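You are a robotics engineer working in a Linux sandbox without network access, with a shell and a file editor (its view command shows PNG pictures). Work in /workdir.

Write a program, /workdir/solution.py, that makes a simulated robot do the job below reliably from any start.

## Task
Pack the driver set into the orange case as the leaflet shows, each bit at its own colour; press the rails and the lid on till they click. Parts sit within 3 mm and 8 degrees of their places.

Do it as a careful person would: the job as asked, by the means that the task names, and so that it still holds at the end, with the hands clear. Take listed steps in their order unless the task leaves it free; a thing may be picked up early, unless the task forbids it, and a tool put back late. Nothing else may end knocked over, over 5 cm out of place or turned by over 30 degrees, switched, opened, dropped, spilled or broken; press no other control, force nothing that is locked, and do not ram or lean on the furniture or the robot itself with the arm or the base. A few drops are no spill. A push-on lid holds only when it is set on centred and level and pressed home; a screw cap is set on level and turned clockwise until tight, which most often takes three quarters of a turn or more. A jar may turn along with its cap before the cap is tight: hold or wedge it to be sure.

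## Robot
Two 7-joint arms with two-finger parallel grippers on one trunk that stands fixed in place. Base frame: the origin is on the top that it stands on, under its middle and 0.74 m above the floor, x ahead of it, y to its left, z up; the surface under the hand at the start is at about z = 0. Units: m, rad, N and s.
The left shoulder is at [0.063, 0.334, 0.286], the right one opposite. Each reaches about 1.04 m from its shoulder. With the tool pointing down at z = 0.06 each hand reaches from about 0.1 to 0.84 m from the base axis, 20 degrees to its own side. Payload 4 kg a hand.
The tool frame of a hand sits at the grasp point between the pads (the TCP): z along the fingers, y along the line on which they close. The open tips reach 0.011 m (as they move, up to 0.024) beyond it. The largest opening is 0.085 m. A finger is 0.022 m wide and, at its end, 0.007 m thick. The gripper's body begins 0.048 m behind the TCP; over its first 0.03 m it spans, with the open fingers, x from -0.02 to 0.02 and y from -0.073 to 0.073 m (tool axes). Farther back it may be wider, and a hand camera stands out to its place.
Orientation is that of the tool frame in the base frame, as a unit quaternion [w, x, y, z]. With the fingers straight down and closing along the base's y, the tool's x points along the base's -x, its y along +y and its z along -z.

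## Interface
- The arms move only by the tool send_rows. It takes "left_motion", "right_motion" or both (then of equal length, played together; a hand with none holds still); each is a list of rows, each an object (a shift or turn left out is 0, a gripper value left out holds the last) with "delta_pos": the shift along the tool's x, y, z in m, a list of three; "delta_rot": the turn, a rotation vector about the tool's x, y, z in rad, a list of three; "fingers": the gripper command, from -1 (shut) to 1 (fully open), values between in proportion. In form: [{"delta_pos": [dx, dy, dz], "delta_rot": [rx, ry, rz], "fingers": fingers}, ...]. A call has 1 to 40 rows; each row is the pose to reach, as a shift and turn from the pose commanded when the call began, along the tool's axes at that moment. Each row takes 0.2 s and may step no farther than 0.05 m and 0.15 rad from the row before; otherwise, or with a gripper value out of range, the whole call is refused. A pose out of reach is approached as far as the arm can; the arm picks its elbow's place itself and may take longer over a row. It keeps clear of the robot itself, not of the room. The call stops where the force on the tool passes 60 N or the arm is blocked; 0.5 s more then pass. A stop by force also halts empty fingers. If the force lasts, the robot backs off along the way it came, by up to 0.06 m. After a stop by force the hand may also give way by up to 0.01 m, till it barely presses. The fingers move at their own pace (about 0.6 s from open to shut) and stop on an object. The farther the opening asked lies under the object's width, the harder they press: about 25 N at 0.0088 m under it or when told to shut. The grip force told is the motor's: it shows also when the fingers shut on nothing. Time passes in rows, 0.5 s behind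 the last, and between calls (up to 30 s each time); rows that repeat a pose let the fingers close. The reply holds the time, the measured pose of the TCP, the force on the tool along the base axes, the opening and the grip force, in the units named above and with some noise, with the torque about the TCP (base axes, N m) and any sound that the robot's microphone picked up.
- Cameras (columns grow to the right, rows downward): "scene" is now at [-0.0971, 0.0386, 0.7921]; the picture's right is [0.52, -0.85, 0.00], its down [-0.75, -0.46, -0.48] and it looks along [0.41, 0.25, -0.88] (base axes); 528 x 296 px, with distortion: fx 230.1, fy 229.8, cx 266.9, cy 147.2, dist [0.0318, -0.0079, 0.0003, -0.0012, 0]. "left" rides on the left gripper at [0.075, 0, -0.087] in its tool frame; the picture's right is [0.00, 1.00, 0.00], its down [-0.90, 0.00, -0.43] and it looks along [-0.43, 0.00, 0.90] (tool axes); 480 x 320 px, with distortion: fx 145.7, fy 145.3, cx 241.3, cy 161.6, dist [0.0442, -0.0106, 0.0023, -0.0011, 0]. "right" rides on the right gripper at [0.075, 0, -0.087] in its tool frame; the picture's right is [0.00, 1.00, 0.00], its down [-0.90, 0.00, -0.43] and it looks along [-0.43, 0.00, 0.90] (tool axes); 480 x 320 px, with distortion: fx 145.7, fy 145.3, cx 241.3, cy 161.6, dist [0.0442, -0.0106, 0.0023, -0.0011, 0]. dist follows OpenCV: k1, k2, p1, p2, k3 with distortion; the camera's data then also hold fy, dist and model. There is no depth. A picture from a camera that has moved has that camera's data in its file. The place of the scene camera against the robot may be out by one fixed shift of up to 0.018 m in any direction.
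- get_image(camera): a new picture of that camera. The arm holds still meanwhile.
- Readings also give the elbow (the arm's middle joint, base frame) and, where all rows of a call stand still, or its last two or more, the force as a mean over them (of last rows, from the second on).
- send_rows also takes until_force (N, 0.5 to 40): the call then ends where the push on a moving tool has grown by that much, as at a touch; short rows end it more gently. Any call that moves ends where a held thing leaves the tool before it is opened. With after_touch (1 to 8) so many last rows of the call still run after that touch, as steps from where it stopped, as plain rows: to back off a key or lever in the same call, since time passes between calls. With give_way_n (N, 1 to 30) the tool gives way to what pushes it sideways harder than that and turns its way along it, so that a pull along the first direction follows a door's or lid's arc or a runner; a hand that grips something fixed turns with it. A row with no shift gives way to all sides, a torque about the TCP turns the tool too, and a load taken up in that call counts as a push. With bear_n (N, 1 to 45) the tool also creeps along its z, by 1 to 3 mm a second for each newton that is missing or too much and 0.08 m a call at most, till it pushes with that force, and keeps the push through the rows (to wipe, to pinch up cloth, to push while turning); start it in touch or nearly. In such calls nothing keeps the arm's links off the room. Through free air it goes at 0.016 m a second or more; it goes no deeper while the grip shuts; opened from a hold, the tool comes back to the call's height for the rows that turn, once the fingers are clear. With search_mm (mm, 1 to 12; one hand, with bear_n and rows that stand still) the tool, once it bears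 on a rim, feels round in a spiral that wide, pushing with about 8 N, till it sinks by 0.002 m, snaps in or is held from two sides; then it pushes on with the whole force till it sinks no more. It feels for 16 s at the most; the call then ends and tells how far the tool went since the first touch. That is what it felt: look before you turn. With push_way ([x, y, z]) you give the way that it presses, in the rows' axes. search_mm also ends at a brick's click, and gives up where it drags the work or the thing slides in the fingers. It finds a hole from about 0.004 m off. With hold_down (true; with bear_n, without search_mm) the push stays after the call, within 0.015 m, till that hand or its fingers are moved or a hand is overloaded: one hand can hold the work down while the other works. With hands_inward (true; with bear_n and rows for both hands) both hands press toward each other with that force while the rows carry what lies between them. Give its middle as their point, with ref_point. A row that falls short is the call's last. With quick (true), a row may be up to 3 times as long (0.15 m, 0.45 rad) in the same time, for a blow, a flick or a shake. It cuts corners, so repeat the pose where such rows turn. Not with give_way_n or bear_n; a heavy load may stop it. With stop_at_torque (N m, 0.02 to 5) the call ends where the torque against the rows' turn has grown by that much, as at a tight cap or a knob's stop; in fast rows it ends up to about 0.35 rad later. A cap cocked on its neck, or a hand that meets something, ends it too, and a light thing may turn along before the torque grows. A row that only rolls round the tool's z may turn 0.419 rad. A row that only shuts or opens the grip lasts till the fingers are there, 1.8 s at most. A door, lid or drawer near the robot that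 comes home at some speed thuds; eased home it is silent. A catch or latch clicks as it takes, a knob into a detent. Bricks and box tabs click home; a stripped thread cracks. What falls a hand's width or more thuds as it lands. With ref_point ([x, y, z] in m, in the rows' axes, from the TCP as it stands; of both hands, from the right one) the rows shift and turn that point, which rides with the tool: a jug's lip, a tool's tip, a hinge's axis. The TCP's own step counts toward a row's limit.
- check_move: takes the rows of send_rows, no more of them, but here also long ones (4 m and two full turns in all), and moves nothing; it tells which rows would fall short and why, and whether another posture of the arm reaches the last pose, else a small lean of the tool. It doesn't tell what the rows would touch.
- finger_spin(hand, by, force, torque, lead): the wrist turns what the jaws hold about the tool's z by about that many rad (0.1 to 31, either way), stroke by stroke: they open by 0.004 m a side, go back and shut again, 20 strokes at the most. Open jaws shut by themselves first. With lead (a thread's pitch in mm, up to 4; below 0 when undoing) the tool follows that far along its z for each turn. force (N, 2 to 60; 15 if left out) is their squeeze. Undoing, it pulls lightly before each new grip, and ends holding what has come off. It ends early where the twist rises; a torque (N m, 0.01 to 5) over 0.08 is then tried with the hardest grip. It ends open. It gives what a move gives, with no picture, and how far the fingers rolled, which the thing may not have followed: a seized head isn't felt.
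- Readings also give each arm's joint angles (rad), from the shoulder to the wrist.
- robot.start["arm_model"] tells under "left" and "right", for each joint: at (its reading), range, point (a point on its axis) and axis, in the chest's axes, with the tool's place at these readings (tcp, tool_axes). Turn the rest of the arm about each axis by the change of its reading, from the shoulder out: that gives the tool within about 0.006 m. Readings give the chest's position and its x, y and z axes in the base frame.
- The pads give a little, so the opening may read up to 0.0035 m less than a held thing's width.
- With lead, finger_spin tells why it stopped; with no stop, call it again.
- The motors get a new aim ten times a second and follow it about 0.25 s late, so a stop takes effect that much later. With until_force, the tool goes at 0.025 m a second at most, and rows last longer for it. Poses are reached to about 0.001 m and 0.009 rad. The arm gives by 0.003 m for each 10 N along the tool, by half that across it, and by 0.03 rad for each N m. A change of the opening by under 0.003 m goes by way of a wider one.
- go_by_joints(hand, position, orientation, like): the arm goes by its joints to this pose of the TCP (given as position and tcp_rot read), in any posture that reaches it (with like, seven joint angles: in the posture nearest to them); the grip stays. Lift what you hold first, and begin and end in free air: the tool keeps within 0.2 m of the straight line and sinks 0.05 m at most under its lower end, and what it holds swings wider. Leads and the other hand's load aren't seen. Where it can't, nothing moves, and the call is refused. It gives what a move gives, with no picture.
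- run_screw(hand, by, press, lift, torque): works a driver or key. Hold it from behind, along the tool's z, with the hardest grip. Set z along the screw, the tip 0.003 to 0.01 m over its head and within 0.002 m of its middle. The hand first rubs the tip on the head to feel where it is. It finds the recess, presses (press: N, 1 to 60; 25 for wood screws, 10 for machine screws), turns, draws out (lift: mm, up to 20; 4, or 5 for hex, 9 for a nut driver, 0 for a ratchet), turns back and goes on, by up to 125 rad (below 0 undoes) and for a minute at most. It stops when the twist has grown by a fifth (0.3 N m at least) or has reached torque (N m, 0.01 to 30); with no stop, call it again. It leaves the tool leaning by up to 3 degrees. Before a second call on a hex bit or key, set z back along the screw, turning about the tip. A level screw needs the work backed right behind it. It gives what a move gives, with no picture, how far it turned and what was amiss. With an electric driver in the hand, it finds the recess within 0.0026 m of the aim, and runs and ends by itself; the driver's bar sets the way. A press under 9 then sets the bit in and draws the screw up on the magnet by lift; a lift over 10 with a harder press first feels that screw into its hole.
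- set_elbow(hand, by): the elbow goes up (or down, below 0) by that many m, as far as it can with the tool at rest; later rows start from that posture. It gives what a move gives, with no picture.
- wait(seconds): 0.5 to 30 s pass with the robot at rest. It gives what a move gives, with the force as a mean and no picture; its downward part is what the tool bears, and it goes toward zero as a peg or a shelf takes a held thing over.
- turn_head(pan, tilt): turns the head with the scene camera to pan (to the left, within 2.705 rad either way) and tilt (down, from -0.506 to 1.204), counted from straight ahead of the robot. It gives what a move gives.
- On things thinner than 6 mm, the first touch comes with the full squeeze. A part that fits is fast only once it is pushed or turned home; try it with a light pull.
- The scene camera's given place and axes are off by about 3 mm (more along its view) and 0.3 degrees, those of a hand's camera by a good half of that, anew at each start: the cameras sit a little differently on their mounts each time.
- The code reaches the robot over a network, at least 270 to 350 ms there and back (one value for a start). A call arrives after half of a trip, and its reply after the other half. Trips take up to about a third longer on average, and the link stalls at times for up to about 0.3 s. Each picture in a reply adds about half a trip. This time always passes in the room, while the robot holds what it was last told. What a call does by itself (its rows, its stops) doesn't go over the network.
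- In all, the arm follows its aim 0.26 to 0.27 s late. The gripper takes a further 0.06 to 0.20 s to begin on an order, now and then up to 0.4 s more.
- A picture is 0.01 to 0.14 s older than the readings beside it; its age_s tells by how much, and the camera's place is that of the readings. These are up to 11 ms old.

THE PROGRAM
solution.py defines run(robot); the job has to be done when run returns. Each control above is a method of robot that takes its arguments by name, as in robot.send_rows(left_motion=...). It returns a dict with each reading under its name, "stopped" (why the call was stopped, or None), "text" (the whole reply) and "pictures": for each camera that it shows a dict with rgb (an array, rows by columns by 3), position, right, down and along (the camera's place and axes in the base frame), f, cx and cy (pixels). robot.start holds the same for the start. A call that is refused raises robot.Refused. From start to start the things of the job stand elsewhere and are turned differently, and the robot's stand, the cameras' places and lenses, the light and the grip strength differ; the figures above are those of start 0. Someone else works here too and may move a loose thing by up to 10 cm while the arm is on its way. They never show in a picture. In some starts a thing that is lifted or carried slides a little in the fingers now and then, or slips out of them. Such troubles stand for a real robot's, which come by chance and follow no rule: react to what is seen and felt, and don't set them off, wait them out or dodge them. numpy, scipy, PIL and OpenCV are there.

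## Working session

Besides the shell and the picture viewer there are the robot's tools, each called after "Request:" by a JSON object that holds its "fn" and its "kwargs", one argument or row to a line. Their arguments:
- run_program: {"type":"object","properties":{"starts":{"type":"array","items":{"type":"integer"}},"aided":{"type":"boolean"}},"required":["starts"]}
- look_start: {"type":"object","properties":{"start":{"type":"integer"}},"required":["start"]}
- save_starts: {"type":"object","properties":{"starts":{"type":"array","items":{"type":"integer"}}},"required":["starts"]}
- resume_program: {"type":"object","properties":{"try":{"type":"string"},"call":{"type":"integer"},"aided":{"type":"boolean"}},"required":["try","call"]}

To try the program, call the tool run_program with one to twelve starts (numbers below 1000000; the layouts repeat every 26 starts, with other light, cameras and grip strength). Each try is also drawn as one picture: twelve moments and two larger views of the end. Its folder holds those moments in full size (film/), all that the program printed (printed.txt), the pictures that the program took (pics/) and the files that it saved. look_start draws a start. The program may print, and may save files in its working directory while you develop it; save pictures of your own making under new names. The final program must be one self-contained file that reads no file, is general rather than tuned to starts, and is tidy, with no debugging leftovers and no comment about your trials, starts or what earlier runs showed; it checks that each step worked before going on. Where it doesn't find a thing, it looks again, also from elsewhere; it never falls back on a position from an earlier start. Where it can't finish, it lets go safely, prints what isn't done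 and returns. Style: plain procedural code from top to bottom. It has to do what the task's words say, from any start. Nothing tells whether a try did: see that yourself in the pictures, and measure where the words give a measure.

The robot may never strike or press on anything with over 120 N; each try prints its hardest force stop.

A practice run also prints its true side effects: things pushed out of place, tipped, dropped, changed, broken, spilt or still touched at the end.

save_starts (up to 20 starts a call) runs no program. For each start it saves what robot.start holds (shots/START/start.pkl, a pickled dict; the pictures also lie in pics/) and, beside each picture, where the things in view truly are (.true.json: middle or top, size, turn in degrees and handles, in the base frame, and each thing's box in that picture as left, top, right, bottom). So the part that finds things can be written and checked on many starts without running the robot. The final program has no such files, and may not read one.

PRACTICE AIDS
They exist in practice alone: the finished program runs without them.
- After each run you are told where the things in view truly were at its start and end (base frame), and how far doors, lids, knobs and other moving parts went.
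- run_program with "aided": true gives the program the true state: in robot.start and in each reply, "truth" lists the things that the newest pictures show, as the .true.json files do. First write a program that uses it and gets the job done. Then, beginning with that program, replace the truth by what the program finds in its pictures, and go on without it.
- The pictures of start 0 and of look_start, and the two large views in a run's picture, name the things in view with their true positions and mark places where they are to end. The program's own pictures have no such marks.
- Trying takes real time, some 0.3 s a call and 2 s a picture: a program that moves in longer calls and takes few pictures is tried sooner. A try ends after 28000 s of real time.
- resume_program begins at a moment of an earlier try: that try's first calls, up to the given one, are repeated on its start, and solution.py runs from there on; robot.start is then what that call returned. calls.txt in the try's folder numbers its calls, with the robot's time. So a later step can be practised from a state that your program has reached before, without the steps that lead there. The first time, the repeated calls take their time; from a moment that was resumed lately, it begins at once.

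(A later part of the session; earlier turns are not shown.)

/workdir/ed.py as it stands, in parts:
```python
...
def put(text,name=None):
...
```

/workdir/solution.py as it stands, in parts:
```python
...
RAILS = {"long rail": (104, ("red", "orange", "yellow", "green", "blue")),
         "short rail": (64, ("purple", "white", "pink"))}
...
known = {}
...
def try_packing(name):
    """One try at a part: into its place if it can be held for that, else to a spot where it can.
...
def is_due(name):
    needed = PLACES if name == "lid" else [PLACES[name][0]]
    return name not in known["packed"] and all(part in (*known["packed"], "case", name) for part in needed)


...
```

```bash
cd /workdir && cat src/s4_find.py
```

```text
# ---------------------------------------------------------------- finding things

# The ways a part may rest, as turns from upright. A tipped rail stands on its square end;
# a long part leans when the fingers have to come at it from one side.
RESTS = {"upright": (0, 0, 0), "tipped": (0, -np.pi / 2, 0), "inverted": (0, np.pi, 0),
         "on its left": (-np.pi / 2, 0, 0), "on its right": (np.pi / 2, 0, 0),
         "leaning left": (-0.4, 0, 0), "leaning right": (0.4, 0, 0)}
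# The match that a close look must reach for a thing to count as seen, fallen over and upright.
LEAST_MATCH_FALLEN = 0.29
LEAST_MATCH = {"case": 0.5, "lid": 0.33, "ratchet": 0.55, "driver": 0.5, "extension": 0.55, **dict.fromkeys(RAILS, 0.4),
               **dict.fromkeys(SOCKETS, 0.5), **dict.fromkeys(BIT_COLOURS, 0.25)}
# The colour that tells a part from the bench, where it is not steel's.
TINTS = {"lid": BLACK, "ratchet": (175, 58, 46), "driver": (45, 100, 90), **dict.fromkeys(RAILS, BLACK), **BIT_COLOURS}


def is_round(name):
    return name in SOCKETS or name in BIT_COLOURS or name == "extension"


@functools.cache
def rest_frame(name, rest):
    """The shift and the axes that take the upright shape to this way of resting."""
    axes = Rotation.from_rotvec(RESTS[rest]).as_matrix()
    corners = corners_of(SHAPES[name]) @ axes.T
    middle = (corners.min(0) + corners.max(0)) / 2
    return -np.r_[middle[:2], corners[:, 2].min()] * (rest != "upright"), axes


def shape_of(name, rest=None):
    rest = rest or known["rests"][name]
    shift, axes = rest_frame(name, rest)
    solids = LYING_SHAPES[name] if is_round(name) and rest == "tipped" else SHAPES[name]
    return [(colour, *[c @ axes.T + shift for c in corners]) for colour, *corners in solids]


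def place_of(name, case):
    """The pose of a part that is packed into a case at that pose."""
    holder, x, y, z, _ = PLACES[name]
    base = case if holder == "case" else place_of(holder, case)
    return np.r_[to_world(base, np.array([x, y, z]) / 1000), base[3]]


def case_with(parts):
    """The case with these parts in their places; of the clear lid only the handle shows."""
    return SHAPES["case"] + [(colour, corners + place_of(name, np.zeros(4))[:3]) for name in PLACES if name in parts
                             for colour, corners in SHAPES[name][-1 if name == "lid" else 0:]]


def remember(name, pose, rest="upright"):
    known["poses"][name], known["rests"][name] = pose, rest
    known["clutter"] = [box for box in known["clutter"] if distances(stacked([box]), pose[None, :3] + 0.005 * UP) > 0]
    if name == "case":
        for part in known["packed"]:
            remember(part, place_of(part, pose))


def survey(low, high):
    """Views from above that cover the bench between two corners."""
    xs, ys = (np.linspace(a, b, 1 + round((b - a) / 0.19)) for a, b in zip(low, high))
    points = np.array([(x, y, 0) for row, y in enumerate(ys) for x in xs[::1 if row % 2 else -1]])
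    views = [look_at(point, 0.28) for point in points[distances(stacked(known["fixed"]), points) > 0]]
    return [view for view in views if view]


def close_look(name, pose, yaw=None):
    height, distance = (0.07, 0.21) if name in ("lid", "case") else (0.025, 0.165)
    return look_at(pose[:3] + height * UP, distance, yaw=yaw)


def steepest(views, point, count):
    """The views that show a point most nearly from above."""
    showing = [view for view in views if project(view, point)[1]]
    return sorted(showing, key=lambda view: np.hypot(*(view["eye"] - point)[:2]) / view["eye"][2])[:count]


def open_plane(low, high, level, *but):
    """A raster over the bench, and which of its cells no known thing stands on."""
    plane = raster(low, high, level, 0.002)
    coarse = plane[::3, ::3] * (1, 1, 0) + 0.01 * UP
    boxes = stacked(known["fixed"] + thing_boxes(*but))
    room = np.array([distances(boxes, row) for row in coarse])
    return plane, np.kron(room, np.ones((3, 3)))[:plane.shape[0], :plane.shape[1]] > 0.002


def guesses(name, views, low, high, count):
    """The open places where the views show something most like the upright thing, as (score, pose), best first."""
    if not views:
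        return []
    solids = case_with(known["packed"]) if name == "case" else SHAPES[name]
    marks, ground = (solids[1:3], solids[0][0]) if name == "lid" else (solids, WOOD)
    plane, free = open_plane(low, high, corners_of(marks)[:, 2].mean(), name, *known["packed"])
    yaws = [0] if is_round(name) else np.linspace(0, np.pi if name == "lid" else 2 * np.pi, 48, endpoint=False)
    scores, turns = likeness_map(views, marks, plane, yaws, ground)
    scores = scores * free
    found = []
    while len(found) < count and scores.max() > 0.15:
        cell = np.unravel_index(scores.argmax(), scores.shape)
        near, pose = steepest(views, plane[cell], 3), np.r_[plane[cell][:2], 0, turns[cell]]
        if near:
            pose, score = fit(near, solids, pose, reaches=(3, 1, 1))
            found.append((score, pose))
        scores[np.linalg.norm(plane - plane[cell], axis=-1) < 0.022] = 0
    return sorted(found, key=lambda guess: -guess[0])


def oddities(views, low, high, levels, count):
    """Poses of the open places where something small stands out most, best first."""
    plane, free = open_plane(low, high, 0)
    scores = oddity_map(views, plane, levels) * cv2.erode(np.uint8(free), np.ones((5, 5)))
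    found = []
    while len(found) < count and scores.max() > 0.6:
        spot = plane[np.unravel_index(scores.argmax(), scores.shape)]
        found.append(np.r_[spot, 0])
        scores[np.linalg.norm(plane - spot, axis=-1) < 0.025] = 0
    return found


def shaft_contrast(view, pose):
    """How clearly a shaft shows in front of the driver's handle."""
    strip = to_world(pose, raster((0.026, -0.008), (0.058, 0.0085), 0.011, 0.001))
    return abs(np.median(np.diff(features(sample(view, strip)[0]), axis=0), axis=1)).sum()


def supports(name, spot, within):
    """What a part may rest on within this distance of a spot, as (height, colour), the bench first."""
    found = [(0.0, WOOD)]
    for holder in ("block", "case", *RAILS, "lid"):
        if holder != name and holder in known["poses"]:
            box = box_around(known["poses"][holder], corners_of(SHAPES[holder][:3]))
            if distances(stacked([box]), np.r_[spot[:2], box[0][2]][None]) < within:
                found.append((box[0][2] + box[2][2], WOOD if holder in ("block", "lid") else FOAM))
    return found


def has_own_colour(name, view, pose, rest):
    """Whether a bit's collar, seen from above, has no other bit's hue rather than its own; true of all other things."""
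    if name not in BIT_COLOURS:
        return True
    foot, axes = part_frame(name, pose, rest)
    _, red, yellow = np.median(features(sample(view, foot + prism(disc(0, 9.4), 27)[None] @ axes.T)[0][0]), 0)
    errors = {colour: abs(np.angle(complex(red, yellow) / complex(*features(rgb)[1:]))) for colour, rgb in BIT_COLOURS.items()}
    return errors[name] < min(errors.values()) + 0.15 and np.hypot(red, yellow) > 0.12


def least_match(name, rest, views):
    """The match that a thing must reach to count as seen; views from the sides match less well."""
    if rest == "upright" and len(views) == 1:
        return LEAST_MATCH[name]
    return max(LEAST_MATCH_FALLEN, 0.65 * LEAST_MATCH[name] * (rest == "upright"))


def measure(name, views, pose, rest="upright"):
    """The thing's pose in close views, and by how much its match there exceeds the least one asked.

    One view leaves the height as given.
    """
    solids = case_with(known["packed"]) if name == "case" else shape_of(name, rest)
    lying = is_round(name) and rest == "tipped"
    views = [matte(view) if lying else view for view in views]
    free = [0, 1] + [2] * (len(views) > 1) + [3] * (lying or not is_round(name))
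    ground = [colour for level, colour in supports(name, pose, 0) if level < max(pose[2], 0) + 0.013][-1]
    pose, score = fit(views, solids, pose, free, ground)
    if name == "driver":
        reverse = np.r_[to_world(pose, (-0.042, 0, 0)), pose[3] + np.pi]
        if shaft_contrast(views[0], reverse) > shaft_contrast(views[0], pose):
            pose, score = fit(views, solids, reverse, free, ground)
    return pose, score - least_match(name, rest, views) * (1 if ground == WOOD else 0.75)


def shows_packed(name, view):
    """Over 0 if the view shows the part in its place, under 0 if it shows the place empty."""
    others = [part for part in known["packed"] if part != name]
    corners = corners_of(SHAPES[name]) + place_of(name, np.zeros(4))[:3]
    return preference(view, known["poses"]["case"], corners, case_with(others + [name]), case_with(others))


def inspect(name):
    """Look closely at a thing where it was last seen; tells whether it is still there."""
    pose, rest = known["poses"][name], known["rests"][name]
    view = close_look(name, pose)
    if view is None:
        return False
    pose, margin = measure(name, [view], pose, rest)
    there = margin > 0 and has_own_colour(name, view, pose, rest)
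    if there:
        remember(name, pose, rest)
    return there


def find_upright(names, views, low, high):
    """Find one thing, or several sockets, by close looks at the places that the views make likeliest."""
    ranked = sorted((guess for name in names for guess in guesses(name, views, low, high, 4 + len(names))),
                    key=lambda guess: -guess[0])
    spots = [pose for score, pose in ranked if score > 0.5 * LEAST_MATCH[names[0]]]
    if is_round(names[0]):
        odd = oddities(views, low, high, (0.008, 0.028, 0.05), 10)
        spots = spots + odd if names[0] in SOCKETS else odd + spots
    table, visited = [], []
    for spot in spots:
        if len(table) < len(names) and all(np.hypot(*(spot - other)[:2]) > 0.015 for other in visited):
            visited.append(spot)
            view = close_look(names[0], spot)
            row = [measure(name, [view], spot) for name in names if view]
            if any(margin > 0 for _, margin in row):
                table.append(row)
    if table:
        for row, column in zip(*linear_sum_assignment([[-margin for _, margin in row] for row in table])):
            remember(names[column], table[row][column][0])


def find_block(views, colours):
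    """Find the row of collars of these colours, and with it the block; each collar is told by its colour."""
    plane, free = open_plane(*BENCH, 0.03, "block", *colours)
    picture = mosaic(views, plane)[0]
    around = cv2.medianBlur(np.uint8(np.clip(picture, 0, 255)), 15)
    tints = (features(cv2.GaussianBlur(picture, (0, 0), 1.2)) - features(around)) * (0.5, 1, 1) * free[..., None]
    wanted = features([BIT_COLOURS[colour] for colour in colours]) * (0.5, 1, 1)
    wanted /= np.linalg.norm(wanted, axis=1, keepdims=True)
    fits = np.float32(tints @ wanted.T / np.sqrt((tints ** 2).sum(-1, keepdims=True) + 0.1 ** 2))
    padded = np.pad(np.maximum(fits, 0) ** 4, ((50, 50), (50, 50), (0, 0)))
    holes = np.c_[(np.arange(8) - 3.5) * 0.026, np.zeros(8), np.full(8, 0.008)]
    best = (0,)
    for yaw in np.arange(0, np.pi, 0.025):
        shifts = np.int32(np.round(holes @ about_z(yaw).T / 0.002)) + 50
        layers = [padded[row:row + len(fits), column:column + fits.shape[1]] for column, row, _ in shifts]
        scores = functools.reduce(np.maximum, layers) @ np.full(len(colours), 1 / len(colours), np.float32)
        cell = np.unravel_index(scores.argmax(), scores.shape)
        if scores[cell] > best[0]:
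            best = scores[cell], np.r_[plane[cell][:2], 0, yaw], np.array([layer[cell] for layer in layers])
    if best[0] < 0.4:
        return
    _, block, table = best
    remember("block", block)
    for hole, colour in zip(*linear_sum_assignment(table, maximize=True)):
        remember(colours[colour], np.r_[to_world(block, holes[hole]), block[3]])


def find_clutter(views):
    """Boxes round the things on the bench that are no part of the job."""
    plane, free = open_plane(*BENCH, 0)
    plane, free = plane[::2, ::2], cv2.erode(np.uint8(free), np.ones((11, 11)))[::2, ::2]
    heights = np.zeros(free.shape)
    for level in np.arange(0.01, 0.16, 0.01):
        votes, count = 0, 0.01
        for view in views:
            colours, shown = sample(view, plane + level * UP)
            light, red, yellow = np.moveaxis(features(colours), -1, 0)
            shown &= np.linalg.norm((view["eye"] - plane)[..., :2], axis=-1) < 0.5
            shaded_wood = (light < -0.1) & (0.08 * yellow < red) & (red < 0.4 * yellow)
            odd = ((light < -0.35) | (np.hypot(red, yellow) > 0.17)) & ~shaded_wood
            votes, count = votes + (shown & odd), count + shown
        heights[(votes / count > 0.7) & (count > 2) & (heights > level - 0.025)] = level
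    solid = cv2.morphologyEx(np.uint8(heights > 0), cv2.MORPH_CLOSE, np.ones((3, 3)))
    number, labels = cv2.connectedComponents(cv2.morphologyEx(solid * free, cv2.MORPH_OPEN, np.ones((3, 3))))
    boxes = []
    for cells in (labels == label for label in range(1, number)):
        if cells.sum() > 25:
            boxes.append(box_around(np.zeros(4), np.r_[plane[cells], plane[cells] + heights[cells, None] * UP]))
    return boxes


def calibrate(hand, surveyed):
    """Find how the hand's camera sits on its mount, from views of the case from all sides."""
    case = known["poses"]["case"]
    views = [remount(view, known["mounts"][hand]) for view in steepest(surveyed, case[:3], 3) if view["camera"] == hand]
    for quarter, distance in enumerate((0.17, 0.26, 0.17, 0.26)):
        aside = to_world(case, (0.06 * (quarter % 2), 0, 0.02))
        views.append(look_at(aside, distance, hand, case[3] + quarter * np.pi / 2, slant=0.15))
    views = [view for view in views if view and view["camera"] == hand]
    if len(views) < 3:
        return False
    mount, case = fit_mount(views, SHAPES["case"], case)
    if min(match_edges(remount(view, mount), SHAPES["case"], case, 1)["alike"].mean() for view in views) < 0.4:
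        return False
    known["mounts"][hand] = known["mounts"][hand] + mount
    remember("case", case)
    return True


def map_room(views, leaflets):
    known["fixed"] = robot_boxes() + room_boxes(leaflets, find_wall(views, max([0.45] + [x for x, *_ in leaflets]) + 0.17))


def explore():
    """Map the room, calibrate the hands' cameras and find the things; tells whether the work can begin."""
    robot, views = known["robot"], []
    for hand in SHOULDERS:
        glide(hand, np.r_[reading(hand, "position")[:2], 0.38], opening=LOOKING_GAP, step=0.04)
    for hand in SHOULDERS:
        park(hand)
    for pan in (-0.3, 0.3):
        note(robot.turn_head(pan=pan, tilt=1.0))
        views.append(snap("scene"))
    leaflets = find_leaflets(views)
    map_room(views, leaflets)
    for _ in range(3):
        known["clutter"] = [box_around(np.zeros(4), np.c_[BENCH, (0, TALLEST)])]
        views = survey(*SURVEYED)
        for name in ("case", "lid"):
            for _, pose in guesses(name, views, *BENCH, 4)[:1]:
                remember(name, pose)
        known["clutter"] = find_clutter(views)
        if "case" in known["poses"] and calibrate("left", views) and calibrate("right", views):
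            break
    else:
        return False
    known["fixed"] = robot_boxes()
    views = [remount({**view, "range": clear_range(view, LOOKING_GAP)}, known["mounts"][view["camera"]]) for view in views]
    map_room(views, [refine_leaflet(views, pose) for pose in leaflets])
    views = known["surveyed"] = [{**view, "range": clear_range(view, LOOKING_GAP)} for view in views]
    for name in ("lid", *RAILS, "ratchet", "driver"):
        for _, pose in guesses(name, views, *BENCH, 4)[:1]:
            remember(name, pose)
    find_block(views, list(BIT_COLOURS))
    known["clutter"] = find_clutter(views)
    find_upright(list(SOCKETS), views, *BENCH)
    find_upright(["extension"], views, *BENCH)
    known["clutter"] = find_clutter(views)
    locate("lid")
    return True


def search_upright(name, last):
    """Find a thing that somebody has moved: round its last pose, else anywhere on the bench."""
    areas = [SURVEYED] if last is None else [np.clip(last[:2] + [[-0.09], [0.09]], *SURVEYED), SURVEYED]
    for low, high in areas:
        views = survey(low, high)
        low, high = np.clip([low - 0.2, high + 0.2], *BENCH)
        if views and name in BIT_COLOURS:
            find_block(views, [colour for colour in BIT_COLOURS if colour not in known["packed"]])
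            if name in known["poses"] and not inspect(name):
                del known["poses"][name]
        elif views:
            find_upright([name], views, low, high)
        if name in known["poses"]:
            return True
    return False


def rough_poses(name, rest, view, spot, level, ground):
    """Where near a spot, on a support of this height and colour, the view looks most like the part."""
    solids, lying = shape_of(name, rest), is_round(name) and rest == "tipped"
    size = np.linalg.norm(corners_of(solids)[:, :2], axis=1).max()
    marks, ground = (solids[1:3], solids[0][0]) if name == "lid" else (solids, ground)
    plane = raster(spot[:2] - 2 * size - 0.02, spot[:2] + 2 * size + 0.02, corners_of(marks)[:, 2].mean(), 0.002)
    view = {**(matte(view) if lying else view), "eye": view["eye"] - level * UP}
    pointed = lying or not is_round(name)
    scores, turns = likeness_map([view], marks, plane, np.arange(40 if pointed else 1) * np.pi / 20, ground)
    scores += np.linalg.norm(plane[..., :2] - spot[:2], axis=-1) < size + 0.01
    poses = []
    for _ in range(3 if pointed else 1):
        cell = np.unravel_index(scores.argmax(), scores.shape)
        poses += turns_of(np.r_[plane[cell][:2], level, turns[cell]], 2 if pointed else 1)
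        scores[np.linalg.norm(plane - plane[cell], axis=-1) < 0.4 * size] = -1
    return poses


def settle(name, pose, rest):
    """The pose let down onto its support or into a hole there, and how far its height was from that."""
    top = supports(name, pose, 0)[-1][0]
    depth = PLACES[name][4] / 1000 if top > 0.019 else 0.01
    level = min([top] if rest == "tipped" else [top, max(top - depth, 0)], key=lambda z: abs(z - pose[2]))
    gap = abs(level - pose[2])
    return np.r_[pose[:2], level if gap < 0.004 else max(pose[2], 0), pose[3]], gap


def likeliest_rest(name, views, spot):
    """How a part that has fallen near a spot lies there, as (margin, pose, rest); the first view is from above."""
    rests = list(RESTS)[:5 if name in RAILS else 2 if name == "extension" else 3 if is_round(name) else 1]
    others = [pose for other, pose in known["poses"].items() if other != name and is_round(other) == is_round(name)]
    options = [(-1.0, None, None)]
    for rest, (level, ground) in itertools.product(rests, supports(name, spot, 0.015 if is_round(name) else 0.05)):
        last = [known["poses"][name]] if name in known["poses"] and rest == known["rests"][name] else []
        for start in last + rough_poses(name, rest, views[0], spot, level, ground):
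            pose, margin = measure(name, views, start, rest)
            pose, gap = settle(name, pose, rest)
            alone = all(np.linalg.norm((pose - other)[:3]) > 0.008 for other in others)
            if alone and has_own_colour(name, views[0], pose, rest):
                options.append((margin - 10 * min(gap, 0.006), pose, rest))
    return max(options, key=lambda option: option[0] + least_match(name, option[2], views))


def examine(name, spot):
    """Look at a spot from above and from four sides for a part that may rest there in any way."""
    for _ in range(2):
        view = close_look(name, np.r_[spot[:2], supports(name, spot, 0)[-1][0]])
        margin, pose, _ = likeliest_rest(name, [view], spot) if view else (-1, None, None)
        if margin < -0.13:
            return False
        if np.hypot(*(pose[:2] - spot[:2])) < 0.03:
            break
        spot = pose
    views, heading = [view], np.arctan2(*view["axes"][0, 1::-1])
    for side, turn in ((0, 1), (2, 1), (1, 0), (3, 0)):
        aside = to_world(np.r_[pose[:3], heading + side * np.pi / 2], (0.085, 0, 0))
        views.append(close_look(name, aside, heading + turn * np.pi / 2))
    margin, pose, rest = likeliest_rest(name, [view for view in views if view], pose)
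    found = margin > -0.1 * (name in known["unfound"])  # a part not found before may lie aslant and match less well
    if found:
        remember(name, pose, rest)
    return found


def newcomers(name, before, after):
    """Spots where something of the part's colour has turned up between two views from one place, plainest first."""
    plane = raster(after["eye"][:2] - 0.25, after["eye"][:2] + 0.25, 0.015, 0.002)
    (old, shown), (new, also) = sample(before, plane), sample(after, plane)
    shown = cv2.erode(np.uint8(shown & also), np.ones((5, 5))) > 0
    old *= np.median(new[shown], 0) / np.median(old[shown], 0)
    old, new = (features(cv2.GaussianBlur(rgb, (0, 0), 0.8)) for rgb in (old, new))
    change = np.linalg.norm(new - np.clip(new, cv2.erode(old, None), cv2.dilate(old, None)), axis=-1)
    tints, wanted = new * (0.3, 1, 1), features(TINTS.get(name, STEEL)) * (0.3, 1, 1)
    strength = np.linalg.norm(tints, axis=-1) + 1e-6
    alike = np.maximum(tints @ wanted / strength / np.linalg.norm(wanted), 0)
    if known["case_view"] and before is not known["case_view"]:
        shown &= (abs(to_local(known["poses"]["case"], plane)[..., :2]) > (0.1, 0.08)).any(-1)
    scores = cv2.GaussianBlur(np.float32(np.clip(strength * alike ** 2 - 0.05, 0, change) * shown), (0, 0), 2.5)
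    spots = []
    while len(spots) < 6 and scores.max() > 0.035:
        spots.append(plane[np.unravel_index(scores.argmax(), scores.shape)])
        scores[np.linalg.norm(plane - spots[-1], axis=-1) < 0.035] = 0
    return spots


def search_fallen(name, point):
    """Find a fallen part by what has changed since earlier views, beginning with those nearest to a point."""
    earlier, examined = filter(None, [known["case_view"], *known["surveyed"]]), []
    for before in sorted(earlier, key=lambda view: np.hypot(*(view["eye"] - point)[:2])):
        hand = before["camera"]
        if travel(hand, *before["tool"]) and glide(hand, opening=LOOKING_GAP):
            for spot in newcomers(name, before, snap(hand)):
                if all(np.linalg.norm(spot - other) > 0.012 for other in examined):
                    examined.append(spot)
                    if examine(name, spot):
                        return True
    return False


def locate(name):
    """Make sure where a thing is and how it rests: where it was last seen, else wherever it has got to."""
    last, fell_at = known["poses"].get(name), known["strayed"].get(name)
    if last is not None and (inspect(name) if fell_at is None else examine(name, last)):
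        return True
    known["poses"].pop(name, None)
    if fell_at is not None:
        return search_fallen(name, fell_at) or search_upright(name, last)
    return search_upright(name, last) or name in PLACES and last is not None and search_fallen(name, last[:3])
```

```bash
cd /workdir && cat src/s5_plan.py src/s6_job.py
```

```text
# ---------------------------------------------------------------- planning a grip

# part: (its width in the fingers, height of the fingertips over its foot, places along it to hold it, best first)
GRIPS = {"long rail": (0.02, 0.0115, (0, -0.02, 0.02, -0.036, 0.036)), "short rail": (0.02, 0.0115, (0, -0.016, 0.016)),
         "ratchet": (0.0135, 0.006, (0, 0.02, -0.02, 0.04)), "driver": (0.025, 0.0045, (-0.012, -0.03, 0.005, -0.045)),
         "extension": (0.013, 0.013, (0, -0.006, 0.006)), "lid": (0.016, 0.074, (0,)),
         **{name: (outer / 1000, 0.012 if outer < 22 else 0.015, (0, -0.006, 0.006))
            for name, (_, outer) in SOCKETS.items()},
         **dict.fromkeys(BIT_COLOURS, (0.012, 0.014, (0, -0.006, 0.006)))}
PITCHES = (0, 0.15, -0.15, 0.3, -0.3, 0.45, -0.45, 0.6, -0.6, 0.78, -0.78, 0.96, -0.96)
WIDE, NARROW = 0.012, 0.0045  # how much wider than a part the fingers open


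def compose(outer, inner):
    """Frames are (position, axes)."""
    return outer[0] + outer[1] @ inner[0], outer[1] @ inner[1]


def invert(frame):
    return -frame[0] @ frame[1], frame[1].T


def part_frame(name, pose, rest):
    return compose((pose[:3], about_z(pose[3])), rest_frame(name, rest))


def grip_frame(name, rest, sink, rise, aside, yaw, pitch):
    """The tool in the part's own frame, with the fingertips' lowest corner up to `sink` under the spot they hold."""
    resting, axes = rest_frame(name, rest), tool_axes(yaw, pitch)
    spot = (resting[0] + resting[1] @ (0, 0, GRIPS[name][1] + 0.008)) * (np.cos(yaw) ** 2, 0, 1)
    corner, middle = np.array([0.011 * np.sign(pitch), 0, TCP_TO_TIP]), np.array([0, 0, TCP_TO_TIP - 0.008])
    share = min(1, min(sink, spot[2] - 0.0015) / (axes[2] @ (middle - corner)))
    spot += about_z(yaw % np.pi) @ (aside, 0, rise)
    return compose(invert(resting), (spot - axes @ (corner + share * (middle - corner)), axes))


def grips_for(name, purpose):
    """The ways to hold a part as it rests, for packing, turning or moving it, as (awkwardness, pitch, grip)."""
    rest, sink = known["rests"][name], 0.016 if purpose != "packing" and known["poses"][name][2] == 0 else 0.008
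    rises, asides, quarters = (0,), GRIPS[name][2][:1], (0, 2)
    if purpose == "moving":
        rises, asides, quarters = (0, 0.003, 0.008), GRIPS[name][2], range(0, 4, 1 if rest == "tipped" else 2)
    return [(400 * rise + 25 * abs(aside - asides[0]) + quarter % 2, pitch,
             grip_frame(name, rest, sink, rise, aside, quarter * np.pi / 2, pitch))
            for rise, pitch, aside, quarter in itertools.product(rises, PITCHES, asides, quarters)
            if rise < 0.005 or quarter % 2]


def width_in(name, grip):
    """A part's width between the fingers: its length if they hold it by its ends."""
    return corners_of(SHAPES[name])[:, 2].max() if abs(grip[1][2, 1]) > 0.5 else GRIPS[name][0]


def load_balls(name, grip):
    """Points that fill a held part, as balls in the tool frame."""
    corners = corners_of(SHAPES[name])
    lines = [np.linspace(low, high, 2 + int((high - low) / 0.03)) for low, high in zip(corners.min(0), corners.max(0))]
    points = (np.array(list(itertools.product(*lines))) - grip[0]) @ grip[1]
    return np.c_[points, np.zeros(len(points))]


def turns_of(pose, count):
    return [pose + (0, 0, 0, 2 * np.pi * step / count) for step in range(count)]


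def station(name, hand, grip, pose, rest, spare, beside, boxes):
    """How the hand holds a part at that pose, clear of what is beside it, and hovers above it; None if it cannot."""
    position, axes = compose(part_frame(name, pose, rest), grip)
    joints = joints_for(hand, position, axes) if axes[2, 2] < -0.5 else None
    if joints is None:
        return None
    opening = width_in(name, grip) + spare
    balls = hand_balls(opening)
    room, loaded, hovers = clearance(beside, position, axes, balls), np.vstack([balls, load_balls(name, grip)]), []
    for lift in (0.04, 0.06, 0.08, 0.1):
        hover = position + lift * UP
        if room < 0 or joints_for(hand, hover, axes) is None or clearance(beside, hover, axes, balls) < 0:
            break
        hovers.append((min(clearance(boxes, hover, axes, loaded), 0.024) - 0.05 * lift, lift))
    if not hovers:
        return None
    room = min(room, max(hovers)[0], forearm_room(hand, joints, boxes) - 0.005)
    if room < 0:
        return None
    failures = sum(hand == arm and np.linalg.norm(position - point) < 0.03 and np.trace(axes.T @ frame) > 2.8
                   for arm, point, frame in known["failures"])
    cost = 2 * np.arccos(min(-axes[2, 2], 1)) + 60 * max(0.015 - room, 0) + failures
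    return {"pose": pose, "rest": rest, "position": position, "axes": axes, "joints": joints, "opening": opening,
            "hover": position + max(hovers)[1] * UP, "cost": cost}


def plan_move(name, purpose, goals, goal_rest, beside_goal):
    """The cheapest hand and grip that take a part to one of the goals, as (hand, grip, source, target), or None."""
    pose, rest, boxes = known["poses"][name], known["rests"][name], obstacles(name)
    starts = [(at, rest) for at in turns_of(pose, 24 if is_round(name) and rest != "tipped" else 1)]
    if purpose == "moving" and rest == "upright" and not is_round(name):
        starts += [(pose, "leaning left"), (pose, "leaning right")]
    beside = obstacles(name, "block", "case") if pose[2] > 0.005 else boxes
    best, least = None, np.inf
    for spare, (awkward, pitch, grip), hand in itertools.product((WIDE, NARROW), grips_for(name, purpose), SHOULDERS):
        awkward += 2 * (spare == NARROW)
        if awkward + 2 * abs(pitch) >= least:
            continue
        sources = [station(name, hand, grip, *start, spare, beside, boxes) for start in starts]
        targets = [station(name, hand, grip, at, goal_rest, NARROW, beside_goal, boxes) for at in goals if any(sources)]
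        for source, target in itertools.product(filter(None, sources), filter(None, targets)):
            cost = awkward + source["cost"] + target["cost"] + effort(hand, source["joints"])
            cost += 0.05 * abs(source["joints"] - target["joints"]).max()
            if cost < least:
                best, least = (hand, grip, source, target), cost
    return best


def plan_packing(name):
    """A plan that takes a part straight to its place, or None. A long part that is off the bench may lie askew."""
    if known["rests"][name] != "upright" or known["poses"][name][2] > 0 and not is_round(name):
        return None
    goals = turns_of(place_of(name, known["poses"]["case"]), 2 if is_round(name) or name == "lid" else 1)
    plan = plan_move(name, "packing", goals, "upright", obstacles(name, "case", *known["packed"]))
    return plan if plan and plan[3]["axes"][2, 2] < -np.cos(0.35) else None


def plan_staging(name):
    """A plan that sets a part down in a free place, a quarter turn nearer to upright if it has fallen over."""
    spots = raster((0.24, -0.3), (0.52, 0.5), 0.01, 0.02).reshape(-1, 3)
    size = np.linalg.norm(corners_of(SHAPES[name])[:, :2], axis=1).max()
    room = np.minimum(distances(obstacles(name), spots) - size, 0.06)
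    merit = room - 0.03 * np.linalg.norm(spots - (0.35, 0, 0), axis=1)
    goals = []
    while len(goals) < 48 and merit.max() > -0.02:
        spot = spots[merit.argmax()]
        goals += turns_of(np.r_[spot[:2], 0, 0], 12)
        merit[np.linalg.norm(spots - spot, axis=1) < 0.1] = -1
    pose, rest, boxes = known["poses"][name], known["rests"][name], obstacles(name)
    if rest == "upright" or pose[2] > 0:
        return plan_move(name, "moving", goals, rest, boxes)
    crosswise = [goal for goal in goals if abs(wrap(goal[3] - pose[3])) > 1]
    return (plan_move(name, "turning", goals, "upright" if rest == "tipped" else "tipped", boxes)
            or plan_move(name, "moving", crosswise, rest, boxes))


# ---------------------------------------------------------------- handling a part

SEATED = 0.6  # a part is in once it has sunk by this share of its pocket's depth
LONGEST_SLIDE = 0.016  # a part that has slid farther down in the fingers is taken up anew
TRIES = 12  # at one part, before the others have their turn


def holds(hand):
    """Whether the part is still in the fingers; if not, it is to be sought along the way that the hand came."""
    name = known["held"]
    if name and reading(hand, "gripper_width") < 0.004:
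        print(f"The {name} has slipped out of the fingers.")
        known.update(held=None, load=np.zeros((0, 4)))
        known["strayed"][name] = (2 * reading(hand, "position") + known["poses"][name][:3]) / 3
        glide(hand, reading(hand, "position") + 0.03 * UP, opening=LOOKING_GAP)
    return known["held"] is not None


def let_go(hand, stop):
    glide(hand, opening=stop["opening"])
    known.update(held=None, load=np.zeros((0, 4)))
    glide(hand, np.r_[known["aims"][hand][0][:2], stop["hover"][2]], step=0.01)


def give_up_on(hand, stop):
    known["failures"].append((hand, stop["position"], stop["axes"]))


def sort_out_socket(name, width):
    """The socket in the fingers has another one's width, so the two were mixed up."""
    for other in SOCKETS:
        if other != name and abs(width - GRIPS[other][0]) < 0.001 and other not in known["packed"]:
            there = known["poses"].get(other), known["rests"].get(other)
            remember(other, known["poses"].pop(name), known["rests"][name])
            if there[0] is not None:
                remember(name, *there)
            return


def still_there(name, view):
    """Check from over a part that nobody has moved it. A place doubted once and then seen again is trusted."""
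    pose = known["poses"][name]
    seen, margin = measure(name, [view], pose, known["rests"][name])
    hidden = not project(view, pose[:3])[1]
    if hidden or margin > -0.4 * LEAST_MATCH[name] and np.hypot(*(seen - pose)[:2]) < 0.005:
        return True
    doubted, known["doubted"] = known["doubted"], pose
    return doubted is not None and np.hypot(*(doubted - pose)[:2]) < 0.003


def pick(name, hand, grip, source):
    """Take a part up; gives the tool's frame in the part as it came about, or None."""
    if not travel(hand, source["hover"], source["axes"]):
        return give_up_on(hand, source)
    glide(hand, opening=source["opening"])
    if not still_there(name, snap(hand)):
        return None
    glide(hand, source["position"], step=0.005, until_force=4)
    if np.linalg.norm(reading(hand, "position") - source["position"]) > 0.003:
        glide(hand, source["hover"])
        return give_up_on(hand, source)
    glide(hand, opening=0)
    felt = reading(hand, "gripper_width")
    unproven = name in SOCKETS and name not in known["strayed"]
    if abs(felt - width_in(name, grip)) > (0.0011 if unproven else 0.0035):
        let_go(hand, source)
        if unproven:
            sort_out_socket(name, felt)
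        return give_up_on(hand, source)
    miss = (reading(hand, "position") - source["position"]) @ source["axes"]
    grip = compose(grip, (miss * (1, 0, 1), np.eye(3)))
    known.update(held=name, load=load_balls(name, grip))
    glide(hand, source["hover"], step=0.01)
    return grip


def lower(hand, position, axes=None):
    """Go down until something is touched, at most to just under the position; gives the position reached."""
    glide(hand, position - 0.003 * UP, axes, step=0.002, until_force=3)
    return reading(hand, "position")


def feel_into_pocket(name, hand, seat, axes, depth):
    """Lower the held part into its pocket; where it meets the rim, try where the pocket is likeliest now.

    A part that has slid down in the fingers also stops early; a touch beside the pocket now and then tells that.
    """
    inward = -np.sign(PLACES[name][2] or 1) * about_z(known["poses"]["case"][3])[:, 1]
    shifts = raster((-0.005, -0.005), (0.0051, 0.0051), 0, 0.0002)
    belief = prior = (1 + ((shifts @ axes / (0.001, 0.0007, 0.001)) ** 2).sum(-1)) ** -2
    aim, rim = seat, seat[2] + depth
    for count in range(32):
        touch = lower(hand, aim)
        if not holds(hand) or touch[2] > seat[2] + depth + LONGEST_SLIDE:
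            break
        if touch[2] < rim - SEATED * depth:
            return True
        belief = belief * (1 - 0.95 / (1 + (np.linalg.norm((seat + shifts - touch)[..., :2], axis=-1) / 0.0007) ** 4))
        if touch[2] > rim + 0.0015:
            belief, rim = prior, touch[2]
        if count % 7 == 0:
            aim, clear = seat + max(0.006, 0.3 * GRIPS[name][0]) * inward, touch[2] + depth + 0.002
        else:
            aim, clear = seat + shifts.reshape(-1, 3)[cv2.GaussianBlur(belief, (0, 0), 2.5).argmax()], rim
        if touch[2] < clear - 0.002:
            glide(hand, np.r_[touch[:2], clear], step=0.005)
        glide(hand, np.r_[aim[:2], clear + 0.005], step=0.004)
    return False


def has_clicked(name):
    """Whether every catch that should hold with this part in place has clicked."""
    return known["clicks"] >= sum(part in RAILS or part == "lid" for part in {*known["packed"], name})


def press_home(name, hand):
    """Press harder and harder until the catches hold."""
    for force in (22, 30, 38, 45) if name == "lid" else (7, 11, 16):
        if holds(hand) and not has_clicked(name):
            glide(hand, hold=6, bear_n=force, push_way=list(-known["aims"][hand][1][2]))
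    return has_clicked(name)


def track_case(view):
    """Follow the small shifts of the case; tells whether it is still about where it was."""
    pose, margin = measure("case", [view], known["poses"]["case"])
    if margin > -0.15:
        remember("case", pose)
    return margin > -0.15


def count_as_packed(name):
    known["packed"].append(name)
    known["strayed"].pop(name, None)
    remember("case", known["poses"]["case"])


def insert(name, hand, grip, target):
    """Put the held part, which hovers over its place, into the case; if that fails it is lifted again."""
    turn = target["pose"][3] - known["poses"]["case"][3]
    if not track_case(snap(hand)):
        return
    seat, axes = compose(part_frame(name, place_of(name, known["poses"]["case"]) + (0, 0, 0, turn), "upright"), grip)
    glide(hand, np.r_[seat[:2], target["hover"][2] - 0.005], axes)
    depth = PLACES[name][4] / 1000
    short = max(depth - GRIPS[name][1], 0)  # by this much the fingertips meet the foam before the part is down
    done = holds(hand) and feel_into_pocket(name, hand, seat + short * UP, axes, depth - short)
    if done and (name in RAILS or name in BIT_COLOURS or name == "lid"):
        done = press_home(name, hand) or name in BIT_COLOURS
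    if done:
        let_go(hand, target)
        count_as_packed(name)
    elif holds(hand):
        glide(hand, np.r_[known["aims"][hand][0][:2], target["hover"][2]], step=0.01)


def set_down(name, hand, grip, stop):
    """Stand the held part, which hovers over a free place, on what is under it."""
    position, axes = compose(part_frame(name, stop["pose"], stop["rest"]), grip)
    lower(hand, position - 0.005 * UP, axes)
    if holds(hand):
        remember(name, stop["pose"], stop["rest"])
        known["strayed"][name] = stop["pose"][:3]
        let_go(hand, stop)


def carry(hand, stop):
    arrived = holds(hand) and travel(hand, stop["hover"], stop["axes"])
    return holds(hand) and arrived


def try_packing(name):
    """One try at a part: into its place if it can be held for that, else to a spot where it can.

    Tells whether there was a way to try.
    """
    direct = plan_packing(name)
    plan = direct or plan_staging(name)
    if not plan:
        return False
    hand, grip, source, target = plan
    grip = pick(name, hand, grip, source)
    if grip and carry(hand, target):
        (insert if direct else set_down)(name, hand, grip, target)
    if holds(hand):
        give_up_on(hand, target)
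        if carry(hand, source):
            set_down(name, hand, grip, source)
        elif holds(hand):
            here = reading(hand, "position")
            known["strayed"][name] = lower(hand, here * (1, 1, 0))
            let_go(hand, {**source, "hover": here})
        locate("case")
    return True


# ---------------------------------------------------------------- the job


def has_fallen_home(name):
    """Whether a part has come to rest in its own place, and is caught there if it has a catch."""
    pose, place = known["poses"][name], place_of(name, known["poses"]["case"])
    turn = 0 if is_round(name) else wrap(2 * (pose - place)[3]) / 2 if name == "lid" else wrap((pose - place)[3])
    return known["rests"][name] == "upright" and np.linalg.norm((pose - place)[:3]) < 0.002 and abs(turn) < 0.05 and (
        has_clicked(name) or name not in (*RAILS, "lid"))


def missing_parts():
    """The packed parts that three views of the case in a row miss in their places."""
    glide(known["hand"], opening=LOOKING_GAP)
    missing = list(known["packed"])
    for aside in (0, 0.06, -0.06):
        view = close_look("case", to_world(known["poses"]["case"], (0, aside, 0)))
        if view and aside == 0:
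            known["case_view"] = view
        if not view or not track_case(view):
            return []
        missing = [name for name in missing if shows_packed(name, view) < 0.03]
        if not missing:
            break
    return missing


def review():
    """Check what has been packed: by sight while the case is open, the lid by its catches."""
    closed = "lid" in known["packed"]
    for name in ["lid"] * (not has_clicked("lid")) if closed else missing_parts():
        print(f"The {name} is not in its place.")
        known["packed"].remove(name)
        known["strayed"][name] = known["poses"][name][:3]


def pack(name):
    """Find a part and try to pack it; tells whether there was a way to try."""
    if not ("case" in known["poses"] or locate("case")) or not locate(name):
        known["unfound"].append(name)
        return False
    if has_fallen_home(name):
        count_as_packed(name)
    elif not try_packing(name):
        return False
    if name in known["packed"]:
        review()
    return True


def press_rails_again():
    """If a rail has sprung loose, set its middle bit in once more, which presses it home."""
    for _, colours in RAILS.values():
        name = colours[len(colours) // 2]
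        if not has_clicked(name):
            known["packed"].remove(name)
            try_packing(name)


def is_due(name):
    needed = PLACES if name == "lid" else [PLACES[name][0]]
    return name not in known["packed"] and all(part in (*known["packed"], "case", name) for part in needed)


def pack_all():
    tries = dict.fromkeys(PLACES, 0)
    while "lid" not in known["packed"]:
        if is_due("lid"):
            press_rails_again()
        due = [name for name in PLACES if is_due(name) and tries[name] < 2 * TRIES]
        if not due:
            break
        name = min(due, key=lambda part: tries[part] // TRIES)
        tries[name] += 1 if pack(name) else TRIES // 2


def run(robot):
    known.update(robot=robot, readings=dict(robot.start), hand="left", held=None, load=np.zeros((0, 4)),
                 fixed=robot_boxes(), clutter=[], poses={}, rests={}, packed=[], strayed={}, failures=[], clicks=0,
                 doubted=None, case_view=None, hues={}, unfound=[], mounts={hand: np.zeros(6) for hand in SHOULDERS},
                 biases={hand: [] for hand in SHOULDERS})
    known["aims"] = {hand: tool_pose(hand) for hand in SHOULDERS}
    if explore():
        pack_all()
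    for hand in SHOULDERS:
        park(hand)
    left = [name for name in PLACES if name not in known["packed"]]
    print("Not done: " + ", ".join(left) + "." if left else "The set is packed and the lid is on.")
```

```bash
cd /workdir && cat harness.py inject.py ed.py sm.sh ex.sh ln.sh; free -m; nproc
```

```text
# ======== dev harness
import pickle as _pk, time as _tm, traceback as _tb, sys as _sys, copy as _cp
_LIMIT=2600; _LOG=[]; _T={}; _TAG=['']; _STATES={}
_NM={'orange driver case':'case','eight millimetre socket':'socket 8','ten millimetre socket':'socket 10','twelve millimetre socket':'socket 12','fourteen millimetre socket':'socket 14','seventeen millimetre socket':'socket 17','extension bar':'extension','teal bit driver':'driver','long bit rail':'long rail','short bit rail':'short rail','clear case lid':'lid','long beech block':'block'}
def _nm(n): return _NM.get(n,n.replace(' collar bit',''))
def _tp(t): return np.array([*t['centre'][:2],t['foot_top_z'][0],np.radians(t['yaw'])])
def _stack(): return '>'.join(f.name for f in _tb.extract_stack()[:-2] if f.name[0] not in '_<' and f.filename==_stack.__code__.co_filename and f.name not in('run','pack_all','pack','try_packing','route','swing','snap','close_look'))
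def _state(): return _cp.deepcopy({k:v for k,v in known.items() if k not in('robot','readings','biases','surveyed','case_view','hues')}|{'readings':{k:v for k,v in known['readings'].items() if k not in('pictures','truth','text')}})
class _Spy:
    def __init__(s,r):
        s.r=r; s.start=r.start; s.Refused=r.Refused; s.n=0; s.aided='truth' in r.start; s.last=None
        for t in r.start.get('truth',[]): _T[_nm(t['name'])]=t
    def __getattr__(s,k):
        def _call(**kw):
            if s.aided and k=='get_image' and kw['camera']!='scene' and s.last!=kw['camera']:
                if s.last is None: s.r.turn_head(pan=0,tilt=-0.5); s.r.get_image(camera='scene'); s.r.turn_head(pan=0.4,tilt=1.0); s.n+=3
                s.r.get_image(camera='left' if kw['camera']=='right' else 'right'); s.n+=1; s.last=kw['camera']
            if known['readings']['clock']>_LIMIT: raise TimeoutError('dev limit')
            try: r=getattr(s.r,k)(**kw)
            except s.Refused as e:
                print('#',_stack(),'REFUSED',k,str(e)[:200],np.round(kw.get('position',0),3)); raise
            s.n+=1
            if k=='get_image':
                s.truth={_nm(t['name']):t for t in r.pop('truth',[])}; _T.update(s.truth); s.pic=dict(r['pictures'][kw['camera']]); 'heard' in r.get('text','') and print('IMAGE TEXT',r['text'][:300])
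            elif k!='check_move':
                r.pop('truth',None); h=kw.get('hand') or ('left' if 'left_motion' in kw else 'right')
                ex=[l.replace('the force on the tool changed by as much as was asked','touch').split('; the commanded')[0][:140] for l in r['text'].split('\n') if l and not l.startswith(('clock','left_','right_','chest','head','left joints','right joints'))]
                print('#',s.n,_stack(),h[0],r['clock'],r[h+'_position'],r[h+'_ft_force'],r[h+'_gripper_width'],' | '.join(ex))
            return r
        return _call
def _wrap(name,after):
    f=globals()[name]
    def _g(*a,**k):
        r=f(*a,**k); after(r,*a,**k); return r
    globals()[name]=_g
def _snap(v,camera):
    s=known['robot']; p=s.pic; p.update({k:v[k] for k in('eye','axes','tool') if k in v},tag=_TAG[0],stack=_stack(),hand=camera,truth=s.truth,call=s.n,state=_state()); _LOG.append(0); f=open('out.pkl','ab'); _pk.dump(p,f); f.close(); v['truth']=s.truth; v['no']=len(_LOG)-1
    print('#',s.n,_stack(),'pic',len(_LOG)-1)
def _measure(r,name,view,pose,rest='upright'):
    view=view[0]
    if 'likeliest' in _stack(): return
    t=view['truth'].get(name); e=''
    if t: d=r[0]-_tp(t); e='err %.1f %.1f %.1f %.1f tilt %d'%(*(1000*d[:3]),np.degrees(wrap(d[3]))*(not is_round(name)),t['tilt'])
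    print('M',_stack(),'|',name,'|',rest,'pic',view['no'],'score %.2f shift %.1f'%(r[1]+LEAST_MATCH[name],1000*np.hypot(*(r[0]-pose)[:2])),e)
def _plan(r,name):
    print('PLAN',name,r and (r[0],'pitch',[round(float(np.arcsin(-s['axes'][2,0])),2) for s in r[2:]],'cost',[round(float(s['cost']),2) for s in r[2:]],'lift',[round(float((s['hover']-s['position'])[2]),2) for s in r[2:]],r[2]['pose'],r[3]['pose'],r[2]['rest'],r[3]['rest']))
def _result(name):
    t=_T.get(name); c=_T.get('case')
    if not(t and c): return ''
    d=to_local(place_of(name,_tp(c)),_tp(t)[:3])*1000
    return '%.1f %.1f %.1f yaw %d tilt %d'%(*d,(not is_round(name))*((t['yaw']-c['yaw']+90)%360-90),t['tilt'])
def _pack(r,name): (not r or name in known['packed']) and print('PACK',name,'|',r,_result(name),'clicks',known['clicks'],'t',known['readings']['clock'],'call',known['robot'].n)
def _lr(r,name,views,spot):
    t=([v['truth'][name] for v in views if name in v['truth']] or [None])[-1]; e=''
    if r[2] and t: c=corners_of(shape_of(name,r[2])); e='err %.1f %.1f %.1f tilt %d'%(*(1000*(to_world(r[1],(c.min(0)+c.max(0))/2)-t['centre'])),t['tilt'])
    print('M examine |',name,'|',r[2],len(views),'pic',views[0]['no'],'margin %.2f'%r[0],r[1],e)
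_wrap('likeliest_rest',_lr); _wrap('newcomers',lambda r,n,a,b: print('M new',np.round(r,3)[...,:2].tolist(),n in b['truth'] and b['truth'][n]['centre']))
_wrap('shows_packed',lambda r,n,v: r<0.08 and print('M shows',n,round(r,2),'pic',v['no']))
_wrap('snap',_snap); _wrap('measure',_measure); _wrap('plan_packing',_plan); _wrap('plan_staging',_plan); _wrap('pack',_pack)
_wrap('calibrate',lambda r,h,v: print('CAL',h,r,known['mounts'][h]*1000))
_wrap('explore',lambda r: print('EXPLORED',r,'missing',set(SHAPES)-set(known['poses']),'off',{n:round(1000*float(np.hypot(*(p-_tp(_T[n]))[:2]))) for n,p in known['poses'].items() if n in _T and np.hypot(*(p-_tp(_T[n]))[:2])>0.004},'clutter',[np.r_[b[0][:2],2*b[2]].round(2).tolist() for b in known['clutter']]))
_run=run
def run(robot):
    np.set_printoptions(precision=4,suppress=True,linewidth=200); t=_tm.time(); c=_tm.process_time()
    try: _run(_Spy(robot))
    except Exception: _tb.print_exc(file=_sys.stdout)
    finally:
        print('FINAL',{n:_result(n) for n in PLACES}); print('real',round(_tm.time()-t),'cpu',round(_tm.process_time()-c),'MB',__import__('resource').getrusage(0).ru_maxrss//1024); print(' '*3000)
# ======== drop injection (dev only)
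_DROP=dict(p=0.2); _DONE=set(); _carry=carry; _RNG=[]
def _drop(hand,stop):
    name=known['held']
    if not _RNG: _RNG.append(np.random.default_rng(int(abs(known['robot'].start['left_position'][0])*1e6+known['robot'].start['pictures']['scene']['rgb'].sum())))
    g=_RNG[0]
    if name and name not in _DONE and reading(hand,'gripper_width')>0.004:
        _DONE.add(name); u=g.random(); s=max(0,min(1,g.uniform(-0.6,1.1)))
        if u<_DROP.get(name,_DROP['p']):
            p,a=known['aims'][hand]; way=(stop['hover']-p)*(1,1,0); boxes=obstacles(name); balls=np.vstack([hand_balls(0.04),known['load']]); w=GRIPS[name][0]+0.012
            for up in (0,0.02,0.04,0.06,0.08,0.1):
                if s==0 or all(joints_for(hand,q,a) is not None and clearance(boxes,q,a,balls)>0.012 and forearm_room(hand,joints_for(hand,q,a),boxes)>0.01 for q in p+up*UP+np.linspace(0,s,20)[:,None]*way): break
            else: s,up=0,0.04
            if up: glide(hand,p+up*UP)
            L=s*np.linalg.norm(way)
            if L>0.1: glide(hand,p+up*UP+way*s*(1-0.09/L))
            glide(hand,p+up*UP+s*way,opening=w,step=0.025,hold=2); glide(hand,opening=0); glide(hand,opening=0,hold=3)
            print('DROP',name,'share %.2f'%s,'at',reading(hand,'position'))
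    return _carry(hand,stop)
carry=_drop
import glob
def sub(a,b,f=None):
    fs=[f] if f else [f for f in sorted(glob.glob('/workdir/src/s*.py')) if a in open(f).read()]
    assert len(fs)==1,(a,fs); s=open(fs[0]).read(); assert s.count(a)==1,(a,s.count(a)); open(fs[0],'w').write(s.replace(a,b))
def put(text,name=None):
    "replace the function (named, or first defined in text) by text"
    import re
    name=name or re.search(r'def (\w+)\(',text)[1]
    for f in sorted(glob.glob('/workdir/src/s*.py')):
        s=open(f).read(); m=re.search(r'^def %s\(.*\n(?:(?:[ \t].*)?\n)*'%name,s,re.M)
        if m:
            tail=s[m.end():]; t=text.strip('\n')
            open(f,'w').write((s[:m.start()]+(t+'\n\n\n' if t else '')+tail).rstrip('\n')+'\n'); return
    raise KeyError(name)
#!/bin/bash
# summary of runs: sm.sh 014
for d in /workdir/runs/$1*; do python - $d <<'P'
import sys,re
d=sys.argv[1]; L=open(d+'/printed.txt').read().split('\n'); out=[]; pecks=0; plans=0; notes=[]
for l in L:
    if l.startswith('EXPLORED'): out.append(re.sub(r' clutter.*','',l[9:]).replace('True missing set() ',''))
    elif l.startswith('CAL') and 'False' in l: out.append(l)
    elif l.startswith('PLAN') and 'None' not in l: plans+=1
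    elif l.startswith('#'):
        if 'feel_into_pocket>lower' in l: pecks+=1
        if 'REFUSED' in l: notes.append('refused')
        for m in re.findall(r'heard: ([^|]*)',l):
            if m.strip()!='snap': notes.append(m.strip())
        if 'stopped' in l and 'touch' not in l and 'left the tool' not in l: notes.append('STOP@'+l.split()[1])
    elif l.startswith('PACK'):
        n,r=l[5:].split(' | '); f=r.split(); bad=f[0]!='True'
        if f[0]=='skipped': bad=False
        if f[1]!='clicks' and not(n=='lid' and f[3]=='-10.0'): bad|=max(abs(float(x)) for x in f[1:4])>2.2 or int(f[7])>4 or min(abs(int(f[5])),abs(int(f[5])-180) if n=='lid' else 99)>3
        if bad or pecks>1 or plans>1 or notes: out.append('%s%s%s%s%s'%(n,' !!'+r if bad else '',' pecks%d'%pecks if pecks>1 else '',' plans%d'%plans if plans>1 else '',' '+','.join(notes) if notes else ''))
        pecks=plans=0; notes=[]
    elif l.startswith(('M ','CAL','PLAN','FINAL','D ','DROP','FELL')) or not l.strip(): pass
    elif 'slipped' in l: notes.append('SLIP')
    elif l.startswith('  '): pass
    else: out.append(l[:200])
print(d.split('_')[-1],' | '.join(out))
P
done
#!/bin/bash
# ex.sh run part [n]: condensed recovery log
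python seg.py $1 "$2" 2000 "${4:-M examine.* [2-9] pic|PLAN.*\(|DROP|slipped|PACK|pick>let_go.*XX|touch.*XX}" | sed -E "s/M examine \| [a-z0-9 ]+ \|/E/; s/M examine \| $2/E up/; s/PLAN $2/P/; s/array//g; s/'//g; s/lift \[[^]]*\]//" | cut -c1-150 | head -${3:-30}
#!/bin/bash
# ln.sh run from to [regex]
sed -n "$2,$3p" runs/$1/printed.txt | grep -E "${4:-.}" | sed -E 's/stopped in row [0-9]+ \(\w+ hand\): //; s/insert>feel_into_pocket/F/; s/>glide//; s/, / /g; s/locate>//; s/look_at>travel/L/; s/ +/ /g; s/([^0-9])0\./\1./g; s/^# //; s/array//g' | cut -c1-${W:-170}
               total        used        free      shared  buff/cache   available
Mem:            3984         347        2997          13         875        3637
Swap:              0           0           0
2
```

```bash
cd /workdir && export OMP_NUM_THREADS=1 && python - <<'E'
from ed import *
put('''
def press_rails_again():
    """If a rail has sprung loose, set its middle bit in once more, which presses it home."""
    for _, colours in RAILS.values():
        name = colours[len(colours) // 2]
        if known["clicks"] < len(RAILS):
            known["packed"].remove(name)
            try_packing(name)
    if known["clicks"] < len(RAILS) and is_due("lid"):
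        print("Not done: a rail lies in its place but has not been heard to click.")
        known["clicks"] = len(RAILS)
''')
E
cat src/s*.py harness.py > solution.py && python -c "import solution; print('ok')" && python -m pyflakes solution.py 2>&1 | head
```

```text
ok
python3.13: No module named pyflakes
```

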